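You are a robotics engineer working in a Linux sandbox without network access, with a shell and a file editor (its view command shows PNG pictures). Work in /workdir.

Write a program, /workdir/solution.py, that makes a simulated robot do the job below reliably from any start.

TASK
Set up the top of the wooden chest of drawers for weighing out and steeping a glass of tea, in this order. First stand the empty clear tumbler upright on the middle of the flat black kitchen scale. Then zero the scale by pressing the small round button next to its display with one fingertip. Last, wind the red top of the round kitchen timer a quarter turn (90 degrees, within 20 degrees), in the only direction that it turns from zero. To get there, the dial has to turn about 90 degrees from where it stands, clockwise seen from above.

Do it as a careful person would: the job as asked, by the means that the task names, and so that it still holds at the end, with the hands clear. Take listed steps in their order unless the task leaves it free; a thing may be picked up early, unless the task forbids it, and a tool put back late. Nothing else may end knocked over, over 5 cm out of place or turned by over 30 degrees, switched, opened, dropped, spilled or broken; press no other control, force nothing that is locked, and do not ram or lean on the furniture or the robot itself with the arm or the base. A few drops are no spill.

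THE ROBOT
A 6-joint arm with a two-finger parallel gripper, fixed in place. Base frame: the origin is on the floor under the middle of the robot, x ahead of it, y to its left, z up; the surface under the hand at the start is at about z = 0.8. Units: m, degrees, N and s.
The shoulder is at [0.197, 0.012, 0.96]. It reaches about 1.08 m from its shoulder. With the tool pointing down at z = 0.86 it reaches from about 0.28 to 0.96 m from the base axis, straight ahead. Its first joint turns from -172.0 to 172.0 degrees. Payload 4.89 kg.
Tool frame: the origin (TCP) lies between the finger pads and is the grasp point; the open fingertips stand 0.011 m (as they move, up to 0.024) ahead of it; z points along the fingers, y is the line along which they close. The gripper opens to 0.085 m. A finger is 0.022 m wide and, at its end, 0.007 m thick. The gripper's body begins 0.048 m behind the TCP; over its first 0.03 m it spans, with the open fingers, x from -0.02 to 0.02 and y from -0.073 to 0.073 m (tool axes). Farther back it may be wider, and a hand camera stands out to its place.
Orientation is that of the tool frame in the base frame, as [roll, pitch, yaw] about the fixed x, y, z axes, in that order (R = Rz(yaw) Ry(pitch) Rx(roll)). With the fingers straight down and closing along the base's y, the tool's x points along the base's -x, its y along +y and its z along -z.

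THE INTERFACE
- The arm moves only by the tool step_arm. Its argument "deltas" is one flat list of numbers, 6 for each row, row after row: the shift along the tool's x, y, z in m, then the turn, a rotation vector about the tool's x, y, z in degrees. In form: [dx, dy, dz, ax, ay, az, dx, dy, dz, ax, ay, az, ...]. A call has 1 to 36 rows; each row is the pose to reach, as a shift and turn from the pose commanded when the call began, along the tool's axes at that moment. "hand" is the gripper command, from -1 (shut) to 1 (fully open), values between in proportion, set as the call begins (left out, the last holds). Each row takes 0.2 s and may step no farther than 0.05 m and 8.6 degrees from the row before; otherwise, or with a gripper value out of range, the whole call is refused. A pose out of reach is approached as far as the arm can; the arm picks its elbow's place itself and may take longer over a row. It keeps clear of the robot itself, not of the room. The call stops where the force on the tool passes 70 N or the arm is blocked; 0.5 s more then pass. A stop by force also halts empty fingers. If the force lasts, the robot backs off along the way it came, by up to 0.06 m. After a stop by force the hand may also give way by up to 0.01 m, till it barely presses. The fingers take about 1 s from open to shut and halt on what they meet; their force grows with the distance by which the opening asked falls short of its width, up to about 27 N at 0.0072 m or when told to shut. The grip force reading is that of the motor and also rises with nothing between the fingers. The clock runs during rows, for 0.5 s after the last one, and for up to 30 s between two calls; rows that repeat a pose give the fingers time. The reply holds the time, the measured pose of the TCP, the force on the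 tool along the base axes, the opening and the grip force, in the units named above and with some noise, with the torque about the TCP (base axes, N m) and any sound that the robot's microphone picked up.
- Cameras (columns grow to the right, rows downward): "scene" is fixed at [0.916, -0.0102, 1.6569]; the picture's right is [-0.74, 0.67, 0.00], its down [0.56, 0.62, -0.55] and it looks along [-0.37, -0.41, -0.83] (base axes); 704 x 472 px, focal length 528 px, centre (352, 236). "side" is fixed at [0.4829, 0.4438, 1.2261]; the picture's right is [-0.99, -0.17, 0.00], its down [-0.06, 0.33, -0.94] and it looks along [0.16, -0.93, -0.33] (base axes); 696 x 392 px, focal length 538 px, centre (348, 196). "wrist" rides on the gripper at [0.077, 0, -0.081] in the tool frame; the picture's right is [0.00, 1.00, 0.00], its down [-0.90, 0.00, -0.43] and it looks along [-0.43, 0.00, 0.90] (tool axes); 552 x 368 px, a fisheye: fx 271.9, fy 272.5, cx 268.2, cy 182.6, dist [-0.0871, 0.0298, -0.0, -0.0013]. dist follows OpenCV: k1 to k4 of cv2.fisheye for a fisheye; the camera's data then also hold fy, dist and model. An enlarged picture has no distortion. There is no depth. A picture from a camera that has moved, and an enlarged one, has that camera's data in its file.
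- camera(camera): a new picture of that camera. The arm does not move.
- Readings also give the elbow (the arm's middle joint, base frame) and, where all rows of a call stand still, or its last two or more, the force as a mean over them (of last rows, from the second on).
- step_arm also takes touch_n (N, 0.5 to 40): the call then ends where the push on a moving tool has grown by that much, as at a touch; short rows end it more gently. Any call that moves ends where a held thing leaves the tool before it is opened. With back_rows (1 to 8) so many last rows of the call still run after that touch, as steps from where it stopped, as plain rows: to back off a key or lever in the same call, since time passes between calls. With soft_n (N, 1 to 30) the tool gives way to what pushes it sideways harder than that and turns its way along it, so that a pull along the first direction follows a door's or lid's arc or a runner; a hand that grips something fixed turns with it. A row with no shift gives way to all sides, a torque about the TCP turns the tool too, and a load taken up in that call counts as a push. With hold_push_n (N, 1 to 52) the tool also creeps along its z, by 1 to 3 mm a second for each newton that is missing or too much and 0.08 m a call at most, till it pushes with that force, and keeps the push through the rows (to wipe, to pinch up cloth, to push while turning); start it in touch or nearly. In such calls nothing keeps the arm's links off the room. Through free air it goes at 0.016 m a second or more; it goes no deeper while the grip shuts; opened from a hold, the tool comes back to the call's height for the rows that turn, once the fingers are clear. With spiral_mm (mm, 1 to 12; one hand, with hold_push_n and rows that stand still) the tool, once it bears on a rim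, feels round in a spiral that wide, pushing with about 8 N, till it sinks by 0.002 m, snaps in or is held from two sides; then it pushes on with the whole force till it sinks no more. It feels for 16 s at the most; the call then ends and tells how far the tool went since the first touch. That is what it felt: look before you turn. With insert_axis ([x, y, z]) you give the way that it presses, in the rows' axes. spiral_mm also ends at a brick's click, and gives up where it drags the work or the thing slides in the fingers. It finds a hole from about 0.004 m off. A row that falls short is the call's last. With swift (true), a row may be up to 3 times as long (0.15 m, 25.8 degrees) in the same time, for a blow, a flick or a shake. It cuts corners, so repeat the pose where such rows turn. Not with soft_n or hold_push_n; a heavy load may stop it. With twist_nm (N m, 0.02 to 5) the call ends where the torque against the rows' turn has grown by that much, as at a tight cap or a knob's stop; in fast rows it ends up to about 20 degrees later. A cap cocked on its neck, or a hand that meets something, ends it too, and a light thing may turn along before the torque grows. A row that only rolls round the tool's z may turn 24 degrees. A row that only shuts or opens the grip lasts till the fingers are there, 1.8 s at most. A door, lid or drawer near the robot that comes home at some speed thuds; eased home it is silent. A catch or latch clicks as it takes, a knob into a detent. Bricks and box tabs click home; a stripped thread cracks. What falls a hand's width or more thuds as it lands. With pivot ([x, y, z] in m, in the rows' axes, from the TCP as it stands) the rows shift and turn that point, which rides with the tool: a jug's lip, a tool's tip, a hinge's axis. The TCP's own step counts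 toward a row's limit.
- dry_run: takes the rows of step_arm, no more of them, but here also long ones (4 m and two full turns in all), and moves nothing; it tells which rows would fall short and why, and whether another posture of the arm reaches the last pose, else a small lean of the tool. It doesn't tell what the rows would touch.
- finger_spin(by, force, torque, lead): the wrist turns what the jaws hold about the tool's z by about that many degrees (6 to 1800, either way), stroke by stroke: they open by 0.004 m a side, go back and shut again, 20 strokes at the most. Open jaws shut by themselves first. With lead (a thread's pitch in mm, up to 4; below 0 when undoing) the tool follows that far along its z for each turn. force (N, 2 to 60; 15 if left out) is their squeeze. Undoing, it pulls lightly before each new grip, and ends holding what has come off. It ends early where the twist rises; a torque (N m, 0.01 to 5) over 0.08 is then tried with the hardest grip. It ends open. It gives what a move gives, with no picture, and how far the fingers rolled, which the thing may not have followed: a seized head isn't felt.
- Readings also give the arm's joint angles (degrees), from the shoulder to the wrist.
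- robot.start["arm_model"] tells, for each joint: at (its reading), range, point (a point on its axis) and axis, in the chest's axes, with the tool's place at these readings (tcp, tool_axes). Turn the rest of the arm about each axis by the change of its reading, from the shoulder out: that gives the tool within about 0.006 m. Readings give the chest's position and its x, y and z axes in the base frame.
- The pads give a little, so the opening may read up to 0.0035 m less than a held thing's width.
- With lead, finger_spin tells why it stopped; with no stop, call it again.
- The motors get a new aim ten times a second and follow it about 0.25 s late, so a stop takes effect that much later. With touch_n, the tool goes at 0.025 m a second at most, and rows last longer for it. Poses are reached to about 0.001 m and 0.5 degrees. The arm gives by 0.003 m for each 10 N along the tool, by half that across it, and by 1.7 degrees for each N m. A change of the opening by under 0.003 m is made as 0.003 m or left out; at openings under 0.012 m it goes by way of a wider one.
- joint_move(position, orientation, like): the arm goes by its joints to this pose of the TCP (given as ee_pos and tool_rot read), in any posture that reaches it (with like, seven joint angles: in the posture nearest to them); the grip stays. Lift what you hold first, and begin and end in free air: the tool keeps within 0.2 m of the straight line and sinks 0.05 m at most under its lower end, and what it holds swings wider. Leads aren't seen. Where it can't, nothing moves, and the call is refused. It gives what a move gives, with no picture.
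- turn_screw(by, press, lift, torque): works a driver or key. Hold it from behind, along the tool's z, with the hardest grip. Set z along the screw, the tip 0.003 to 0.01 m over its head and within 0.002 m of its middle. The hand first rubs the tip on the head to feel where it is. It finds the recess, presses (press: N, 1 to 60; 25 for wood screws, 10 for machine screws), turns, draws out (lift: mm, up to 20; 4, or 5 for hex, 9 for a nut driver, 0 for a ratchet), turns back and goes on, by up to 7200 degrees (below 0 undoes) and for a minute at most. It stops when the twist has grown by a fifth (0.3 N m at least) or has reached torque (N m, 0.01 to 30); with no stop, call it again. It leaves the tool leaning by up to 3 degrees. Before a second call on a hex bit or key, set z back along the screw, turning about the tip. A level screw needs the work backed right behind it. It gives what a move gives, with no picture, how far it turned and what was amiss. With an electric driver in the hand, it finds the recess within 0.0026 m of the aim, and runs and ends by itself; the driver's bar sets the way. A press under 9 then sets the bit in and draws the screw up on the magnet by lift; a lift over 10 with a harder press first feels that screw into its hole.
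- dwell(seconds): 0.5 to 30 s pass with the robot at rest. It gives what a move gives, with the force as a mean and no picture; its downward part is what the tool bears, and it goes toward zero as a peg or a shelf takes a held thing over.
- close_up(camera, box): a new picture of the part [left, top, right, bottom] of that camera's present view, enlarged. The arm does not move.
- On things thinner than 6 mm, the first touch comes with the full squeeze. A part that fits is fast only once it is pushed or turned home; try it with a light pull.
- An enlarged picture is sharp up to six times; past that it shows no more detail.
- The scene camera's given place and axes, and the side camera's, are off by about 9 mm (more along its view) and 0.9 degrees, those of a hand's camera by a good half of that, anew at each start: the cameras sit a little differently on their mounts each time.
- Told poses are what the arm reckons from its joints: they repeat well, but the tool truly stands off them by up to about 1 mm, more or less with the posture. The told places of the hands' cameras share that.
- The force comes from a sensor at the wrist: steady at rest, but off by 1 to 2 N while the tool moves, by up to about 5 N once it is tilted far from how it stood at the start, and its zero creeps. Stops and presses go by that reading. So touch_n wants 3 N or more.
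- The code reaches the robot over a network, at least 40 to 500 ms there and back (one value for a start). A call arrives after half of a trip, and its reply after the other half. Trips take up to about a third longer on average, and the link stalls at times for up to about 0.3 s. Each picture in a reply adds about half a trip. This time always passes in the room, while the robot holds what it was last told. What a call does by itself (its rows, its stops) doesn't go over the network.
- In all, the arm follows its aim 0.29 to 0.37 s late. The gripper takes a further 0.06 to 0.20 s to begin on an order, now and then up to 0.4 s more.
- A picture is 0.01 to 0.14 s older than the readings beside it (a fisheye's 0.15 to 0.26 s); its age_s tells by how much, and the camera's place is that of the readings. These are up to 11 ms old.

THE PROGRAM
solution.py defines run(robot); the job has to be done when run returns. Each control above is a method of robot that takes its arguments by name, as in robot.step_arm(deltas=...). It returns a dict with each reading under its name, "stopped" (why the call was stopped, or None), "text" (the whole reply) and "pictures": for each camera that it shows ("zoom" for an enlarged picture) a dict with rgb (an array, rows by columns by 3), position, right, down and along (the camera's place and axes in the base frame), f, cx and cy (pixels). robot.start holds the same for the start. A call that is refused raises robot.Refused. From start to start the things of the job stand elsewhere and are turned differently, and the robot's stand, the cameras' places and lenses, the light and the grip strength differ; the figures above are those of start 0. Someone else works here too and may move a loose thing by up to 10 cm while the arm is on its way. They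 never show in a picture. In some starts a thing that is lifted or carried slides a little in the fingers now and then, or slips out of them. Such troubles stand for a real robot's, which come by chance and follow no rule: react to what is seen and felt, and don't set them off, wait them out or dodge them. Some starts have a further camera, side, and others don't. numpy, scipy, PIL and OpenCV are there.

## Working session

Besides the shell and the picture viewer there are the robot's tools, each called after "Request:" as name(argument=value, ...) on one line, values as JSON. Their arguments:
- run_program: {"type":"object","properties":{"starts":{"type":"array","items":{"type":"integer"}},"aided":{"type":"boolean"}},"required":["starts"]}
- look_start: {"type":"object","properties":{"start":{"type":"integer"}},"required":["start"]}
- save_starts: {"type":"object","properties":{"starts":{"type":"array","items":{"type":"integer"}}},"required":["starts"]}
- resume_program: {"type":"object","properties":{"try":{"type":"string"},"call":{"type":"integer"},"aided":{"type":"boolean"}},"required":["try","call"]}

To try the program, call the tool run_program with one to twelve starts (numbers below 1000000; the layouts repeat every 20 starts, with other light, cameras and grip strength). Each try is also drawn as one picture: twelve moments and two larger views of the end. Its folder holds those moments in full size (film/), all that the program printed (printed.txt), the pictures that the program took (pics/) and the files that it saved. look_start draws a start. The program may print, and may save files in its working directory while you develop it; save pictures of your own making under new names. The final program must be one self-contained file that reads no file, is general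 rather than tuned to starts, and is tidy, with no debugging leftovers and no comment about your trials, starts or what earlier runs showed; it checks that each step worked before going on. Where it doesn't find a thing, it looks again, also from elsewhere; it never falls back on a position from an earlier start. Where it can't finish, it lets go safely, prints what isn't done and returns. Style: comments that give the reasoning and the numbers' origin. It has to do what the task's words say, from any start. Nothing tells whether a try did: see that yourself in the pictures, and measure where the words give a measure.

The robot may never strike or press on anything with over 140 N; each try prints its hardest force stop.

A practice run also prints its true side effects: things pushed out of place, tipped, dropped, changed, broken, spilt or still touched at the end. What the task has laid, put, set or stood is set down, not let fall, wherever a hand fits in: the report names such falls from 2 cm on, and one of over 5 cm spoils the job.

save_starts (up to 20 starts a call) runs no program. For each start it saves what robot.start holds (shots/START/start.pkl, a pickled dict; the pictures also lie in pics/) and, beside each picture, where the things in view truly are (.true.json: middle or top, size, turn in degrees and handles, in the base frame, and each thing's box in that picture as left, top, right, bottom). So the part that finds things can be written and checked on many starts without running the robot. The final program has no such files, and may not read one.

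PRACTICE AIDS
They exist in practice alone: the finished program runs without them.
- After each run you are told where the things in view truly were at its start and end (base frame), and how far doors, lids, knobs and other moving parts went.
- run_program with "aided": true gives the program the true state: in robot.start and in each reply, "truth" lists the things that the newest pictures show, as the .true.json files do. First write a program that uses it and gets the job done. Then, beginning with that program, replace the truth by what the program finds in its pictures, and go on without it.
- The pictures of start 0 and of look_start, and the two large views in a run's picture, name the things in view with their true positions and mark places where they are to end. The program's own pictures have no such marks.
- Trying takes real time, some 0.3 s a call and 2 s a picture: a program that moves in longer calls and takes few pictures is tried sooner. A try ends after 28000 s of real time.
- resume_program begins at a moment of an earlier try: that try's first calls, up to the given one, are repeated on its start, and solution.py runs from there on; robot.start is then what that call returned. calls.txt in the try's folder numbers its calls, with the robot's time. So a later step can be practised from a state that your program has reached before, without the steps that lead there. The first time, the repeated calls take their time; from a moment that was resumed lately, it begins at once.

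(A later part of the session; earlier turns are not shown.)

```bash
cd /workdir && cat dev/sol.py
```

```text
"""Stand the tumbler on the kitchen scale, zero the scale, then wind the timer a quarter turn.

The fixed cameras are off by a centimetre or two, so they only tell where to look. What the
fingers are to touch is measured with the hand camera just beforehand, because someone may have
moved it, and each step is checked by sight or feel before the next one begins.

Units are m, degrees and N. An azimuth counts anticlockwise from the base's x, seen from above.
"""
from collections import namedtuple

import cv2
import numpy as np
from scipy import ndimage, optimize
from scipy.spatial.transform import Rotation

UP = np.array([0.0, 0.0, 1.0])
ROUGH_TOP_Z = 0.80                  # from the task; the camera's calibration refines it

# The sizes of the things, measured on them. Heights count from the surface they stand on.
GLASS_HEIGHT, GLASS_RADIUS, GLASS_WALL = 0.092, 0.040, 0.002
SCALE_HEIGHT, SCALE_HALF, SCALE_CORNER = 0.018, (0.110, 0.085), 0.020
# Places on the scale, from the middle of its body: real toward the display, imaginary leftward.
PAN_AT, DISPLAY_AT, BUTTON_AT = -0.018, 0.0863, 0.085 + 0.055j
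DISPLAY_HALF, BUTTON_HEIGHT = (0.0124, 0.0305), 0.003
TIMER_RADIUS = 0.031
DIAL_OUTLINE = np.array([(0.0307, 0.0498), (0.0287, 0.0564), (0.0257, 0.0579), (0.0144, 0.062)])
BAND_HEIGHTS = np.arange(0.0370, 0.0491, 0.0004)    # the numbered white band, which turns
MARK_HEIGHTS = np.arange(0.0250, 0.0301, 0.0005)    # the red index mark on the body, which stays

# The gripper. Its outermost corners are listed in the tool frame for one side (y >= 0).
FULL_OPENING = 0.085
HAND_CORNERS = np.array([
    (0.011, 0.050, 0.015), (-0.011, 0.050, 0.015), (0.011, 0.056, -0.020), (-0.011, 0.056, -0.020),
    (0.017, 0.075, -0.037), (-0.017, 0.075, -0.037), (0.017, 0.068, -0.092), (-0.017, 0.068, -0.092),
    (0.064, 0.014, -0.095), (0.088, 0.014, -0.084), (0.088, 0.0, -0.084), (0.098, 0.014, -0.105),
    (-0.054, 0.020, -0.084), (-0.054, 0.020, -0.120), (-0.065, 0.030, -0.242)])

Wall = namedtuple('Wall', 'yaw distance')           # the plane p . heading(yaw) = distance


class Trouble(Exception):
    """A step cannot be finished."""


# ---------------------------------------------------------------------------------- geometry

def heading(azimuth):
    angle = np.radians(azimuth)
    return np.stack([np.cos(angle), np.sin(angle), np.zeros_like(angle)], axis=-1)


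def azimuth_of(vector):
    return np.degrees(np.arctan2(vector[1], vector[0]))


def wrapped(angle):
    return (angle + 180) % 360 - 180


def at_height(point, z):
    return np.array([point[0], point[1], z])


def level_distance(a, b):
    return np.linalg.norm((a - b)[..., :2], axis=-1)


def level_grid(centre, reach, step):
    ticks = np.arange(-round(reach / step), round(reach / step) + 1) * step
    x, y = np.meshgrid(ticks, ticks, indexing='ij')
    return centre + np.stack([x, y, np.zeros_like(x)], axis=-1)


def hand_axes(yaw, tilt=0.0):
    """Fingers down and the camera looking toward azimuth yaw; tilt swings the fingers that way."""
    return Rotation.from_euler('ZY', [yaw, -tilt], degrees=True).as_matrix() @ np.diag([-1, 1, -1])


def hand_clearance(position, axes, wall, glass_foot):
    """The smallest gap between the hand at this pose and the wall or the tumbler."""
    corners = position + np.vstack([HAND_CORNERS, HAND_CORNERS * [1, -1, 1]]) @ axes.T
    beside = level_distance(corners, glass_foot) - GLASS_RADIUS
    above = corners[:, 2] - glass_foot[2] - GLASS_HEIGHT
    return min(wall.distance - (corners @ heading(wall.yaw)).max(),
               np.hypot(beside.clip(0), above.clip(0)).min())


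class Scale:
    """The scale's pose: the middle of its top, and the azimuth from there to the display."""

    def __init__(self, centre, yaw):
        self.centre, self.yaw = centre, yaw
        self.ink = None             # the display's lettering, once seen from close by

    def point(self, place):
        offset = np.asarray(place) * np.exp(1j * np.radians(self.yaw))
        return self.centre + np.stack([offset.real, offset.imag, 0 * offset.real], axis=-1)

    def covers(self, points, margin=0.0):
        offset = points - self.centre
        return ((abs(offset @ heading(self.yaw)) < SCALE_HALF[0] + margin)
                & (abs(offset @ heading(self.yaw + 90)) < SCALE_HALF[1] + margin))

    def display_corners(self, half=DISPLAY_HALF):
        signs = np.array([(1, 1), (-1, 1), (-1, -1), (1, -1)])
        return self.point(DISPLAY_AT + (signs * half) @ [1, 1j])


# ---------------------------------------------------------------------------------- pictures

def told_axes(picture):
    axes = np.column_stack([picture['right'], picture['down'], picture['along']])
    return Rotation.from_matrix(axes).as_matrix()


class View:
    """A picture and the pose of its camera, read by points of the base frame."""

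    def __init__(self, picture, pose=None):
        self.picture = picture
        self.position, self.axes = pose or (np.asarray(picture['position']), told_axes(picture))
        self.rgb = np.asarray(picture['rgb'], np.float32)
        self.grey = self.rgb.mean(axis=2)
        # Logarithms make contrast independent of the light; the offset tames grain in the blacks.
        self.logs = np.log(self.grey + 12)
        red, green, blue = np.moveaxis(cv2.GaussianBlur(self.rgb, (0, 0), 0.8), -1, 0)
        self.redness = (red - np.maximum(green, blue)) / (red + 10)     # dial 0.65, wood 0.2
        self.hue = np.log(np.dstack([red + 6, green + 6]) / np.dstack([green + 6, blue + 6]))

    def project(self, points):
        """Column, row, and whether the point is in the picture."""
        lens = self.picture
        x, y, z = np.moveaxis((points - self.position) @ self.axes, -1, 0)
        if lens.get('model') == 'fisheye':
            radius = np.hypot(x, y) + 1e-12
            angle = np.arctan2(radius, z)
            gain = angle * np.polyval([*lens['dist'][::-1], 1], angle ** 2) / radius
            ahead = angle < np.radians(58)          # the picture is black beyond 60 degrees
        else:
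            gain, ahead = 1 / np.maximum(z, 0.01), z > 0.01
        u = lens['cx'] - 0.5 + lens['f'] * gain * x     # cx and cy count from a pixel's corner
        v = lens['cy'] - 0.5 + lens.get('fy', lens['f']) * gain * y
        rows, columns = self.grey.shape
        return u, v, ahead & (u > 1) & (u < columns - 2) & (v > 1) & (v < rows - 2)

    def sample(self, image, points, step=0.0):
        """The image at a 2D array of points, smoothed to suit their spacing, and which are seen."""
        sigma = 0.45 * step / self.pixel_size(points)
        if sigma > 0.5:
            image = cv2.GaussianBlur(image, (0, 0), sigma)
        u, v, seen = self.project(points)
        return cv2.remap(image, u.astype(np.float32), v.astype(np.float32), cv2.INTER_LINEAR,
                         borderMode=cv2.BORDER_REPLICATE), seen

    def pixel_size(self, points):
        middle = points.reshape(-1, 3).mean(axis=0)
        return np.linalg.norm(middle - self.position) / self.picture['f']

    def aim(self, z):
        """Where the camera looks at height z; a flat gaze is cut short."""
        along = self.axes[:, 2]
        return at_height(self.position + along * (z - self.position[2]) / min(along[2], -0.5), z)


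def slopes_of(values, seen, blur):
    """The gradient on a level grid as complex numbers, zero near what is not seen."""
    along_x, along_y = np.gradient(cv2.GaussianBlur(values, (0, 0), blur))
    return (along_x + 1j * along_y) * ndimage.binary_erosion(seen, iterations=int(2 * blur) + 1)


def best_places(score, grid, floor):
    """Up to three distinct peaks of a score over a grid, the best first."""
    places = []
    while len(places) < 3 and score.max() > floor:
        places.append(grid[np.unravel_index(score.argmax(), score.shape)])
        score = np.where(level_distance(grid, places[-1]) < 0.05, 0, score)
    return places


def find_edges(view, image, points, normals, reach):
    """How far along each normal the image rises most steeply, and by how much it rises there."""
    step = 0.0002
    offsets = np.arange(-reach, reach + step / 2, step)
    values, seen = view.sample(image, points[:, None] + offsets[:, None] * normals[:, None])
    width = max(0.7 * view.pixel_size(points) / step, 1.0)
    rise = ndimage.gaussian_filter1d(values, width, axis=1, order=1, mode='nearest') * 2.5 * width
    return offsets[rise.argmax(axis=1)], rise.max(axis=1) * seen.all(axis=1)


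def fit_offsets(basis, offsets, rise):
    """A linear fit to edge offsets that sheds outliers, and which edges agree with it.

    A rise of 0.1 (a tenth of the brightness) is well above the grain; a true edge lies within
    half a millimetre of the fit.
    """
    weights = strength = np.clip(rise / 0.3, 0.001, 1)
    for tolerance in 0.0003 * np.array([6, 4, 3, 2, 1.5, 1, 1, 1]):
        root = np.sqrt(weights)
        fit = np.linalg.lstsq(basis * root[:, None], offsets * root, rcond=None)[0]
        miss = offsets - basis @ fit
        weights = strength / (1 + (miss / tolerance) ** 2) ** 2
    return fit, (abs(miss) < 0.0005) & (rise > 0.1)


def fit_round(view, image, foot, outline, wall=None):
    """Fit an upright round thing, given as rings (radius, height), to where the image rises.

    If it is a dark line of thickness wall, its inner edge is used as well. Returns its foot, how
    much wider it looks than it should, and the share of its outline that is seen.
    """
    outward = heading(np.arange(0, 360, 4.0))
    radii, heights = np.transpose(outline)
    depths = view.position[2] - foot[2] - heights
    gains = depths[0] / depths      # carries each ring along its rays to the level of the first
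    sides = [(1, 0), (-1, wall)] if wall else [(1, 0)]
    basis = np.vstack([np.column_stack([sign * outward[:, :2], np.tile(own, (len(outward), 1))])
                       for (sign, _), own in zip(sides, np.eye(len(sides)))])
    for reach in (0.004, 0.003, 0.002, 0.0015):
        middles = view.position + (foot + heights[:, None] * UP - view.position) * gains[:, None]
        rings = middles[:, None] + (radii * gains)[:, None, None] * outward
        points = rings[(rings * outward).sum(axis=2).argmax(axis=0), np.arange(len(outward))]
        edges = [find_edges(view, image, points - inset * outward, sign * outward, reach)
                 for sign, inset in sides]
        fit, agree = fit_offsets(basis, *np.hstack(edges))
        foot = foot + at_height(fit, 0)
    excess = np.mean([sign * offset for (sign, _), offset in zip(sides, fit[2:])])
    return foot, excess, agree.reshape(len(sides), -1).any(axis=0).mean()


# ---------------------------------------------------------------------------------- the scale

def rectangle_edges(middle, half, corner, step):
    """Points on a rectangle's straight sides and their outward normals, as complex numbers."""
    points, normals = [], []
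    for side, normal in enumerate([1, 1j, -1, -1j]):
        length = half[1 - side % 2] - corner
        run = np.arange(-length + step / 2, length, step)
        points.append(middle + normal * (half[side % 2] + 1j * run))
        normals.append(np.full(len(run), normal))
    return np.concatenate(points), np.concatenate(normals)


def spot_scale(view, near, reach):
    """The scale's pose to 3 mm and 3 degrees: a dark rectangle with a bright one at one end."""
    step = 0.003
    grid = level_grid(near + SCALE_HEIGHT * UP, reach + 0.14, step)
    slopes = slopes_of(*view.sample(view.logs, grid, step), blur=0.8)
    slopes = (slopes / (abs(slopes) + 0.06)).astype(np.complex64)   # direction counts, not contrast
    body, body_normals = rectangle_edges(0, SCALE_HALF, SCALE_CORNER, step)
    display, display_normals = rectangle_edges(DISPLAY_AT, DISPLAY_HALF, 0.002, step / 2)
    points = np.concatenate([body, display]) / step
    normals = np.concatenate([body_normals / len(body), -display_normals / len(display)]) / 2
    size = int(abs(points).max()) + 2
    best, found = 0.4, []           # a perfect match scores 1, the scale 0.45 to 0.85
    for yaw in np.arange(0, 360, 3.0):
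        turn = np.exp(1j * np.radians(yaw))
        cells = np.round(points * turn) + size * (1 + 1j)
        kernel = np.zeros((2 * size + 1, 2 * size + 1), np.complex64)
        np.add.at(kernel, (cells.real.astype(int), cells.imag.astype(int)), normals * turn)
        score = sum(cv2.filter2D(part(slopes).copy(), -1, part(kernel).copy(),
                                 borderType=cv2.BORDER_CONSTANT) for part in (np.real, np.imag))
        if score.max() > best:
            best, found = score.max(), [Scale(best_places(score, grid, 0)[0], yaw)]
    return found


def fit_display(view, scale):
    """The display's corners where its four edges meet, or None if glare or a finger hides one."""
    corners = scale.display_corners()
    run = np.linspace(0.1, 0.9, 25)
    for reach in (0.0045, 0.002, 0.0015):
        lines, shares = [], []
        for a, b in zip(corners, np.roll(corners, -1, axis=0)):
            inward = np.cross(UP, b - a) / np.linalg.norm(b - a)
            edges = find_edges(view, view.grey / 50, a + run[:, None] * (b - a),
                               np.tile(inward, (len(run), 1)), reach)
            fit, agree = fit_offsets(np.column_stack([1 - run, run]), *edges)
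            lines.append(np.cross(at_height(a + fit[0] * inward, 1), at_height(b + fit[1] * inward, 1)))
            shares.append(agree.mean())
        meets = np.cross(np.roll(lines, 1, axis=0), lines)
        corners = np.array([at_height(meet / meet[2], scale.centre[2]) for meet in meets])
    return corners if min(shares) > 0.6 else None


def measure_scale(view, near):
    """The scale's pose to a millimetre with its display's lettering and corners, or None."""
    for rough in spot_scale(view, near, 0.13):
        corners = fit_display(view, rough)
        if corners is not None:
            yaw = azimuth_of(corners[0] + corners[1] - corners[2] - corners[3]) - 90
            scale = Scale(corners.mean(axis=0) - DISPLAY_AT * heading(yaw), yaw)
            across, along = (np.arange(0.002 - half, half - 0.002, 0.0005) for half in DISPLAY_HALF)
            grey, _ = view.sample(view.grey, scale.point(DISPLAY_AT + across[:, None] + 1j * along))
            paper = ndimage.grey_closing(grey, size=15)     # 7 mm, wider than any stroke
            scale.ink = cv2.GaussianBlur(1 - grey / (paper + 1), (0, 0), 2)
            scale.corners = corners
            return scale
    return None


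def same_reading(ink, other):
    """Like lettering correlates at over 0.9, a weight with the zero at under 0.5."""
    return np.corrcoef(ink.ravel(), other.ravel())[0, 1] > 0.75


# ---------------------------------------------------------------------------------- the tumbler

def rim_score(view, feet, step, on_black):
    """For each possible foot of the tumbler, the share of its rim that shows as a dark line.
< truncated lines 311-644 >
...point @ heading(self.wall.yaw) < self.wall.distance + 0.02))

    def inspect_scale(self, guess):
        if not self.on_top(guess.centre):
            return None
        yaw = self.facing if self.scale else azimuth_of(guess.centre)
        for aside in (0, 0.06, -0.06):      # another viewpoint moves a glare off the display
            self.hover(guess.centre - 0.07 * heading(yaw) + aside * heading(yaw + 90), 0.2,
                       hand_axes(yaw))
            scale = measure_scale(self.arm.look(), at_height(guess.centre, self.top))
            if scale:
                return scale
        return None

    def find_scale(self):
        self.scale = self.locate('scale', self.scale, spot_scale, self.inspect_scale)

    def inspect_tumbler(self, guess):
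        if not self.on_top(guess):
            return None
        self.hover(guess, guess[2] - self.top + 0.2, hand_axes(self.facing))
        view = self.arm.look()
        for rough in spot_tumbler(view, at_height(guess, self.top), 0.12, self.scale):
            foot = measure_tumbler(view, rough)
            if foot is not None:
                return foot
        return None

    def find_tumbler(self):
        self.glass_foot = self.locate('tumbler', self.glass_foot,
                                      lambda *where: spot_tumbler(*where, self.scale),
                                      self.inspect_tumbler)

    def view_timer(self, foot, side):
        """Look down at the timer from the front or, by side degrees, from beside it."""
        axes = hand_axes(self.wall.yaw + side, 25)
        position = self.arm.position_facing(foot + 0.045 * UP, axes, 0.29)
        self.hover(position, position[2] - self.top, axes)
        return self.arm.look()

    def inspect_timer(self, guess):
        if not self.on_top(guess):
            return None
        for side in (0, 30, -30):
            view = self.view_timer(guess, side)
            for rough in spot_timer(view, guess, 0.13):
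                foot = measure_timer(view, rough)
                if foot is not None:
                    wall = find_wall(view, self.scale)      # now seen right behind the timer
                    if wall and abs(wall.distance - self.wall.distance) < 0.02:
                        self.wall = wall
                    return foot
        return None

    # ------------------------------------------------------------------------------ preparing

    def prepare(self):
        """Find the scale, calibrate the hand camera on its display, and find the wall."""
        # Opposite yaws tell the camera's shift from the scale's place, two heights tell its turn
        # from its shift, and a tilt tells its height from the top's. As (yaw, tilt, distance):
        poses = [(70, 0, 0.23), (70, 0, 0.14), (-70, 0, 0.14), (-70, 0, 0.23), (0, 25, 0.17)]
        for aside in (0, 0.03, -0.03):
            self.find_scale()
            target = self.scale.point(DISPLAY_AT + 1j * aside)
            sightings = []
            for yaw, tilt, distance in poses:
                axes = hand_axes(self.facing + yaw, tilt)
                self.arm.travel(target - distance * axes[:, 2], axes)
                view = self.arm.look()
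                scale = measure_scale(view, at_height(self.scale.centre, self.top))
                if scale:
                    sightings.append((view, self.arm.position, scale.corners))
            scale_z = self.arm.calibrate(sightings, self.scale) if len(sightings) >= 4 else None
            if scale_z is not None:
                break
        else:
            raise Trouble("the hand camera could not be calibrated on the scale's display")
        self.top = scale_z - SCALE_HEIGHT - 0.0005      # the display stands that much proud
        self.wall = find_wall(self.arm.look(), self.scale)
        if not self.wall:
            self.wall = next(filter(None, (find_wall(v, self.scale) for v in self.overviews())), None)
        if not self.wall:
            raise Trouble("the top's back edge was not found")
        self.find_scale()
        self.zero_ink = self.scale.ink

    # ------------------------------------------------------------------------------ the tumbler

    def stand_tumbler(self):
        self.prepare()
        for _ in range(8):
            self.find_tumbler()
            pan = self.scale.point(PAN_AT)
            if level_distance(self.glass_foot, pan) < 0.03:
                self.find_scale()
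                pan = self.scale.point(PAN_AT)
                weighs = not same_reading(self.scale.ink, self.zero_ink)
                if weighs and level_distance(self.glass_foot, pan) < 0.008:
                    return
            self.hover((self.glass_foot + pan) / 2, 0.25, hand_axes(self.facing))
            view = self.arm.look()
            self.scale = measure_scale(view, at_height(self.scale.centre, self.top)) or self.scale
            corner = plan_route(view, self.glass_foot, self.scale.point(PAN_AT), self.scale)
            if self.grip_tumbler():
                self.carry_tumbler(corner)
            self.let_go()
        raise Trouble('the tumbler could not be brought to the middle of the scale')

    def holds_tumbler(self):
        """The glass tapers and the pads give, so a good grip reads a little under the rim's width."""
        return 2 * GLASS_RADIUS - 0.008 < self.arm.width < 2 * GLASS_RADIUS + 0.002

    def grip_tumbler(self):
        """Take the tumbler from above, 22 mm under its rim, short of the finger joints."""
        arm = self.arm
        above = (GLASS_HEIGHT + 0.022) * UP     # the fingertips are then 1 cm over the rim
        self.hover(self.glass_foot, self.safe_z - self.top, hand_axes(self.facing))
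        if not arm.move(self.glass_foot + above, step=0.005, touch_n=5):
            return False
        foot = measure_tumbler(arm.look(), self.glass_foot)
        if foot is None:
            return False
        self.glass_foot = foot
        arm.travel(foot + above)
        if not arm.move(foot + (GLASS_HEIGHT - 0.022) * UP, step=0.005, touch_n=4):
            return False
        arm.grip(0)
        return self.holds_tumbler()

    def carry_tumbler(self, corner):
        """Carry the tumbler to the pan with its foot 2 cm higher than that: a slip does no harm."""
        arm = self.arm
        grip_height = arm.aim_position[2] - self.glass_foot[2]
        z = self.top + SCALE_HEIGHT + 0.02 + grip_height

        def carry_to(*points):
            for point in points:
                arrived = arm.move(at_height(point, z), step=0.015)
                self.glass_foot = at_height(arm.position, self.top)
                if not (arrived and self.holds_tumbler()):
                    return False
            return True

        start = self.glass_foot
        # Stopping 2 cm short of the pan's middle keeps the whole display in the picture.
        if not carry_to(start, corner, self.scale.point(PAN_AT + 0.02)):
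            return
        scale = measure_scale(arm.look(), at_height(self.scale.centre, self.top))
        if scale:
            self.scale = scale
            carry_to(scale.point(PAN_AT))
        else:
            carry_to(corner, start)

    def let_go(self):
        """Set down by touch what is held, open, and lift the hand clear."""
        arm = self.arm
        if self.holds_tumbler() and arm.reading['finger_force'] > 5:
            # With the fingers 3 cm under the rim, the deepest they go, the foot is on the top.
            arm.move(at_height(arm.aim_position, self.top + GLASS_HEIGHT - 0.03),
                     step=0.0015, touch_n=5)
        arm.grip(FULL_OPENING)
        arm.rise_to(self.safe_z)

    # ------------------------------------------------------------------------------ the button

    def zero_scale(self):
        """Press the button with one finger, the other passing down beside the scale."""
        arm = self.arm
        opening = 0.04
        fingertip = np.array([0, opening / 2 + 0.0035, 0.022])  # the middle of its end, at this opening
        for force in (6, 9, 12):    # the button gives at about 3 N
            axes = hand_axes(self.facing)
            touch = self.scale.point(BUTTON_AT) + BUTTON_HEIGHT * UP - axes @ fingertip
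            arm.grip(opening)
            self.hover(touch, self.safe_z - self.top, axes)
            arm.travel(touch + 0.012 * UP)
            arm.move(touch - 0.007 * UP, step=0.001, touch_n=force)
            self.let_go()
            self.find_scale()
            if same_reading(self.scale.ink, self.zero_ink):
                return
        raise Trouble('the display does not read zero')

    # ------------------------------------------------------------------------------ the timer

    def wind_timer(self):
        """Wind the dial by 94 degrees against its body: it runs down by 0.1 degree a second."""
        foot, wound = None, 0.0
        for _ in range(4):
            foot = self.locate('timer', foot, spot_timer, self.inspect_timer)
            mark = self.index_mark(foot)
            turned = self.turn_dial(foot, 94 - wound)
            if turned and mark is not None:
                mark_now = self.index_mark(foot)
                turned -= 0 if mark_now is None else wrapped(mark - mark_now)
            wound += turned
            if wound > 84:
                return wound
        raise Trouble(f'the dial is wound by only {wound:.0f} degrees')

    def index_mark(self, near):
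        """The azimuth of the mark on the timer's body, or None if it faces the wall."""
        for side in (50, -50):
            view = self.view_timer(near, side)
            foot = measure_timer(view, near)
            if foot is not None:
                mark = find_mark(self.arm.look_closer(view, foot + 0.035 * UP, 0.05), foot)
                if mark is not None:
                    return mark
        return None

    @staticmethod
    def dial_grip(foot, yaw, tilt):
        """The pose with the pads' ends on the dial's axis and their tips 5 mm clear of the body."""
        axes = hand_axes(yaw, tilt)
        return foot + 0.0495 * UP - 0.012 * axes[:, 2], axes

    def plan_stroke(self, foot, stroke):
        """The yaw to begin a stroke at, and the tilt, that leave the hand the most room.

        Tilting brings a far timer into reach and takes the hand off the wall, but lowers the
        camera toward the tumbler. Past 2 cm of room, the plainer pose is better.
        """
        # The timer may overhang the back edge, but the wall is certainly behind it.
        behind = foot @ heading(self.wall.yaw) + TIMER_RADIUS
        wall = Wall(self.wall.yaw, max(self.wall.distance, behind))
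        options = []
        for tilt in range(0, 27, 2):
            for side in range(-60, 61, 5):
                yaw = wall.yaw + side + stroke / 2
                poses = [self.dial_grip(foot, yaw - part * stroke, tilt) for part in (0, 0.5, 1)]
                room = min(hand_clearance(*pose, wall, self.glass_foot) for pose in poses)
                if room > 0:
                    options.append((1e-4 * tilt + 2e-5 * abs(side) - min(room, 0.02), yaw, tilt))
        too_steep = -1
        for _, yaw, tilt in sorted(options):
            if tilt > too_steep:
                ends = [self.dial_grip(foot, yaw - part * stroke, tilt) for part in (0, 1)]
                # 7 cm back along the fingers is where the hand comes in from.
                if all(self.arm.reaches(position - back * axes[:, 2], axes)
                       for position, axes in ends for back in (0.07, -0.005)):
                    return yaw, tilt
                too_steep = tilt
        raise Trouble('there is no room to grip the dial')

    def turn_dial(self, foot, angle):
        """Turn the dial clockwise in short strokes; return the turn that its band showed.

        A stroke under 30 degrees, the spacing of the long ticks, can be read off the band beyond
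        doubt, and needs little room. Nothing is done if the timer is no longer where it was.
        """
        arm = self.arm
        longest, opening = 25, 2 * TIMER_RADIUS + 0.015
        yaw, tilt = self.plan_stroke(foot, longest)
        position, axes = self.dial_grip(foot, yaw, tilt)
        entry = position - 0.07 * axes[:, 2]
        arm.grip(opening)
        self.hover(entry, self.safe_z - self.top + 0.02, axes)
        arm.travel(entry)
        foot, turned = measure_timer(arm.look(), foot), 0.0
        if foot is not None and arm.move(*self.dial_grip(foot, yaw, tilt), step=0.005, touch_n=5):
            foot, band = self.read_dial(foot)
            for _ in range(7):
                if turned > angle - 3:
                    break
                stroke = min(longest, angle - turned + 1)
                self.stroke_dial(foot, yaw, tilt, stroke)
                arm.grip(opening)
                arm.move(*self.dial_grip(foot, yaw, tilt), turn=6)
                foot, band_now = self.read_dial(foot)
                turn = band_turn(band, band_now, stroke)
                if turn is None:
                    raise Trouble("the dial's band could not be read")
                turned, band = turned + turn, band_now
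        arm.move(entry, step=0.015)
        self.let_go()
        return turned

    def read_dial(self, near):
        """The timer's foot and its band, seen from between the open fingers."""
        for _ in range(2):
            view = self.arm.look()
            foot = measure_timer(view, near)
            if foot is not None:
                return foot, read_band(view, foot)
        raise Trouble('the timer is no longer between the fingers')

    def stroke_dial(self, foot, yaw, tilt, stroke):
        """Grip the dial, press the timer on the top so that its body stays, and turn."""
        arm = self.arm
        position, axes = self.dial_grip(foot, yaw, tilt)
        arm.move(position, axes)
        free = arm.upward_force()
        arm.grip(0)
        if abs(arm.width - 2 * TIMER_RADIUS) > 0.004:
            raise Trouble('the fingers did not close on the dial')
        # The arm gives about 1 mm for 2 N. With 4 N the body still creeps; with 7 N it holds.
        for depth in (0.004, 0.006, 0.008):
            arm.move(position - depth * UP)
            if arm.upward_force() - free > 6:
                break
        else:
            raise Trouble('the timer could not be pressed on the top')
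        position, axes = self.dial_grip(foot, yaw - stroke, tilt)
        arm.move(position - depth * UP, axes, turn=5)
        arm.move(position)


def run(robot):
    job = Job(robot)
    steps = [('stand the tumbler on the scale', job.stand_tumbler),
             ('zero the scale', job.zero_scale),
             ('wind the timer', job.wind_timer)]
    for done, (name, step) in enumerate(steps):
        try:
            step()
        except (Trouble, robot.Refused) as trouble:
            job.let_go()
            print(f'Stopped: {trouble}. Not done:', '; '.join(name for name, _ in steps[done:]))
            return
        print(f'Done: {name}.')
```

```bash
cd /workdir && cat dev/dbg.py && cat runs/015_start31/debug.txt | tail -60
```

```text
# ======== debug wrapper (practice only) ========
import pickle as _pk, time as _tm, traceback as _tb
_run = run
class _Spy:
    def __init__(s, robot):
        s._r = robot; s.start = robot.start; s.Refused = robot.Refused; s.log = []; s.truth = {}; s.n = 0; s.last = robot.start
        s._truth(robot.start)
    def _truth(s, r):
        for t in r.get('truth', []) or []:
            c = np.array(t.get('centre', t.get('top'))); o = s.truth.get(t['name'])
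            if o is not None and t['name'] not in ('dial', 'kitchen scale pan', 'kitchen scale tare button'):
                d = c - np.array(o.get('centre', o.get('top')))
                carried = t['name'] == 'tumbler' and r.get('finger_force', 0) > 5 and r.get('width', 0) > 0.07
                if carried:
                    rel = c - np.array(r['ee_pos']); d = rel - s.__dict__.get('rel', rel); s.rel = rel
                    if np.linalg.norm(d) > 0.002 or t['tilt']: print('      ## slid in hand by %s, now %s tilt %s' % (d.round(4), rel.round(4), t['tilt']))
                elif np.linalg.norm(d) > 0.004 or abs(t.get('tilt', 0) - o.get('tilt', 0)) > 1:
                    print('      ## %s moved by %s to %s tilt %s' % (t['name'], d.round(3), c, t.get('tilt')))
            s.truth[t['name']] = t
    def __getattr__(s, name):
        def call(**kw):
            r = getattr(s._r, name)(**kw); s.n += 1; s._truth(r)
            if 'ee_pos' in r: s.last = r
            s.log.append((s.n, name, {k: v for k, v in kw.items() if k != 'deltas'}, {k: v for k, v in r.items() if k != 'truth'}, dict(s.truth), s.last['ee_pos']))
            extra = [l for l in r['text'].split('\n') if l.startswith(('heard', 'out of', 'stopped'))]
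            if extra and name != 'dry_run': print('    [%d] t=%.0f' % (s.n, r.get('time_s', -1)), r.get('ee_pos'), 'w', r.get('width'), 'F', r.get('contact_force'), [e[:110] for e in extra])
            return r
        return call
def _watch(spy, name, show):
    f = globals()[name]
    def g(*a, **k):
        r = f(*a, **k); m = show(a, r)
        if m: print('  [%d] %s: %s' % (spy.n, name, m))
        return r
    globals()[name] = g
def _method(spy, cls, name, show):
    f = getattr(cls, name)
    def g(*a, **k):
        r = f(*a, **k); print('[%d] t=%.0f %s: %s' % (spy.n, spy.last['time_s'], name, show(a, r))); return r
    setattr(cls, name, g)
def run(robot):
    np.set_printoptions(precision=4, suppress=True, linewidth=200)
    spy = _Spy(robot); T = spy.truth
    def err(p, name):
        if p is None: return 'None'
        if name not in T: return str(p)
        d = (p - np.array(T[name].get('centre', T[name].get('top')))) * 1000
        return 'err fwd %.1f lat %.1f' % (d @ heading(-45.), d @ heading(45.))
    _watch(spy, 'fit_round', lambda a, r: '%s excess %.1f share %.2f' % (err(r[0], 'tumbler' if len(a[3]) == 1 else 'dial'), r[1] * 1000, r[2]))
    _watch(spy, 'measure_scale', lambda a, r: 'None' if r is None else err(r.point(PAN_AT), 'kitchen scale pan') + ' yaw %.1f' % r.yaw)
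    _watch(spy, 'same_reading', lambda a, r: '%.2f' % np.corrcoef(a[0].ravel(), a[1].ravel())[0, 1])
    _watch(spy, 'find_wall', lambda a, r: str(r and np.round(r, 3)))
    _watch(spy, 'find_mark', lambda a, r: '%s body yaw %s' % (r, T.get('kitchen timer', {}).get('yaw')))
    def peaks(b, c):
        ts = np.arange(-10, 40, 0.5); m = []
        for t in ts:
            x = np.roll(b, -int(2 * t), axis=1); ok = np.isfinite(x + c); m.append(np.corrcoef(x[ok], c[ok])[0, 1])
        k = [i for i in range(1, len(m) - 1) if m[i] > m[i - 1] and m[i] >= m[i + 1]]
        return [(float(ts[i]), round(float(m[i]), 2)) for i in sorted(k, key=lambda i: -m[i])[:3]]
    _watch(spy, 'band_turn', lambda a, r: '%s of %.1f; true dial %s body %s %s' % (r, a[2], T.get('dial', {}).get('now'), T.get('kitchen timer', {}).get('yaw'), peaks(a[0], a[1])))
    def push():
        d = [e[3] for e in spy.log if e[1] == 'dwell']; k = max(i for i, x in enumerate(d) if x['finger_force'] < 5)
        return 'push %s z %s w %s grip %s' % ([round(x['mean force'][2] - d[k]['mean force'][2], 1) for x in d[k + 1:]], d[-1]['ee_pos'][2], d[-1]['width'], d[-1]['finger_force'])
    _method(spy, Job, 'stroke_dial', lambda a, r: push())
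    _watch(spy, 'plan_route', lambda a, r: 'start %s corner %s goal %s' % (a[1][:2], r[:2], a[2][:2]))
    _method(spy, Arm, 'calibrate', lambda a, r: '%s n=%d mount %s %s' % (r, len(a[1]), (a[0].mount[:3] * 1000).round(1), np.degrees(a[0].mount[3:]).round(2)))
    _method(spy, Job, 'plan_stroke', lambda a, r: 'yaw %.0f tilt %d' % r)
    _method(spy, Job, 'grip_tumbler', lambda a, r: '%s w %s z %s' % (r, spy.last['width'], spy.last['ee_pos'][2]))
    _method(spy, Job, 'carry_tumbler', lambda a, r: 'w %s at %s' % (spy.last['width'], spy.last['ee_pos']))
    _method(spy, Job, 'wind_timer', lambda a, r: r)
    t0 = _tm.process_time()
    import sys, io; real = sys.stdout; sys.stdout = open('debug.txt', 'w')
    try: _run(spy)
    except Exception as ex: _tb.print_exc(file=sys.stdout); print('## CRASH', repr(ex))
    finally:
        print('END', {k: [T[k].get(x) for x in ('centre', 'top', 'now', 'tilt', 'yaw') if x in T[k]] for k in ('tumbler', 'kitchen scale pan', 'dial', 'kitchen timer') if k in T})
        _pk.dump((robot.start, spy.log), open('log.pkl', 'wb')); print('cpu %.0f s' % (_tm.process_time() - t0)); sys.stdout.close(); sys.stdout = real
        print(''.join(l for l in open('debug.txt') if l.startswith(('Stopped', 'Trace', 'END')) or '##' in l))
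  [9] measure_scale: err fwd -0.1 lat -2.4 yaw -224.7
  [11] measure_scale: err fwd -0.1 lat -2.5 yaw -225.0
  [13] measure_scale: err fwd 4.5 lat -1.2 yaw -225.0
[13] t=23 calibrate: 0.8179597154164804 n=5 mount [ 1.3 -2.9  1.4] [ 0.05  0.13 -0.09]
  [14] find_wall: [-44.286   0.972]
  [16] measure_scale: err fwd 0.7 lat 1.1 yaw -224.7
  [19] fit_round: err fwd -64.4 lat 330.6 excess -0.0 share 0.21
  [19] fit_round: err fwd 15.6 lat 330.8 excess 0.1 share 0.14
  [19] fit_round: err fwd 80.6 lat 261.6 excess -0.5 share 0.14
  [21] fit_round: err fwd 36.2 lat 337.3 excess -0.1 share 0.10
  [23] fit_round: err fwd -19.0 lat 330.0 excess 0.0 share 0.23
  [23] fit_round: err fwd 59.2 lat 327.1 excess -0.3 share 0.11
  [23] fit_round: err fwd 98.7 lat 256.9 excess 0.0 share 0.18
  [28] fit_round: err fwd -30.4 lat 319.7 excess -0.1 share 0.27
  [28] fit_round: err fwd -84.9 lat 302.1 excess -0.4 share 0.14
  [28] fit_round: err fwd -80.6 lat 226.5 excess 0.1 share 0.17
  [30] fit_round: err fwd -7.5 lat 167.2 excess -0.1 share 0.10
  [30] fit_round: err fwd -98.3 lat 248.6 excess -0.5 share 0.20
  [30] fit_round: err fwd 99.7 lat 290.5 excess 0.1 share 0.09
  [34] fit_round: err fwd -0.5 lat 0.0 excess 0.2 share 0.81
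  [36] measure_scale: err fwd -1.2 lat 2.7 yaw -224.5
  [36] plan_route: start [ 0.4787 -0.3666] corner [ 0.5484 -0.3025] goal [ 0.6781 -0.2083]
  [39] fit_round: err fwd 0.5 lat -0.3 excess 0.9 share 0.83
[42] t=66 grip_tumbler: True w 0.078 z 0.8697
  [46] measure_scale: err fwd -0.7 lat 1.2 yaw -224.3
[47] t=75 carry_tumbler: w 0.078 at [0.6777, -0.2099, 0.907]
    [48] t=79 [0.6781, -0.2099, 0.8878] w 0.078 F [0.1, -0.5, -2.1] ['stopped in row 16: the force on the tool changed by as much as was asked; the commanded pose now lies on the r']
  [52] fit_round: err fwd -0.2 lat -0.5 excess 0.4 share 0.77
  [54] measure_scale: err fwd 0.6 lat 1.9 yaw -224.3
  [54] same_reading: 0.02
Done: stand the tumbler on the scale.
    [58] t=96 [0.5503, -0.1949, 0.841] w 0.04 F [0.3, -0.6, 1.9] ['heard: click', 'stopped in row 19: the force on the tool changed by as much as was asked; the commanded pose now lies on the r']
  [62] measure_scale: err fwd 0.6 lat 0.7 yaw -225.0
  [62] same_reading: 0.98
Done: zero the scale.
  [65] fit_round: err fwd 3.0 lat 0.3 excess 0.1 share 1.00
  [65] find_wall: [-44.473   0.963]
  [67] fit_round: err fwd 0.6 lat 2.0 excess 0.1 share 1.00
  [68] find_mark: None body yaw 15.0
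    [69] t=111 [0.9382, -0.2395, 0.9859] w 0.0852 F [2.1, -0.7, 0.6] ['out of reach, approached as far as the arm can: row 13 (row 13: joint 3 at its end (1 is at the shoulder); sho']
  [70] fit_round: err fwd 0.2 lat -0.3 excess 0.0 share 0.96
  [71] find_mark: None body yaw 15.0
[75] t=111 plan_stroke: yaw -32 tilt 18
  [79] fit_round: err fwd 0.3 lat 0.2 excess 0.6 share 0.79
  [81] fit_round: err fwd 2.2 lat 0.4 excess 1.1 share 0.37
  [81] fit_round: err fwd 2.2 lat 0.4 excess 1.0 share 0.42
[88] t=132 stroke_dial: push [6.3] z 0.8609 w 0.0616 grip 20.3
  [91] fit_round: err fwd 2.8 lat 0.7 excess 1.1 share 0.41
  [91] fit_round: err fwd 2.8 lat 0.7 excess 1.1 share 0.36
  [91] band_turn: 26.0 of 25.0; true dial 23.1 body 13.0 [(26.0, 0.88), (20.0, 0.44), (-5.5, 0.04)]
[98] t=146 stroke_dial: push [6.4] z 0.8602 w 0.0616 grip 20.5
  [101] fit_round: err fwd 2.7 lat -0.1 excess 1.1 share 0.49
  [101] fit_round: err fwd 2.7 lat -0.1 excess 1.0 share 0.49
  [101] band_turn: 25.0 of 25.0; true dial 45.5 body 11.0 [(25.0, 0.84), (31.0, 0.37), (-6.0, 0.02)]
[110] t=162 stroke_dial: push [5.7, 8.8] z 0.8608 w 0.062 grip 21.1
  [113] fit_round: err fwd 3.8 lat 0.7 excess 1.1 share 0.06
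  [114] fit_round: err fwd 3.8 lat 0.8 excess 1.1 share 0.01
Stopped: the timer is no longer between the fingers. Not done: wind the timer
END {'tumbler': [[0.678, -0.209, 0.864], 0, 165.0], 'kitchen scale pan': [[0.677, -0.211, 0.818], -135.0], 'dial': [[0.932, -0.352, 0.848], 68.7], 'kitchen timer': [[0.932, -0.352, 0.817], 0, 10.0]}
cpu 13 s
```

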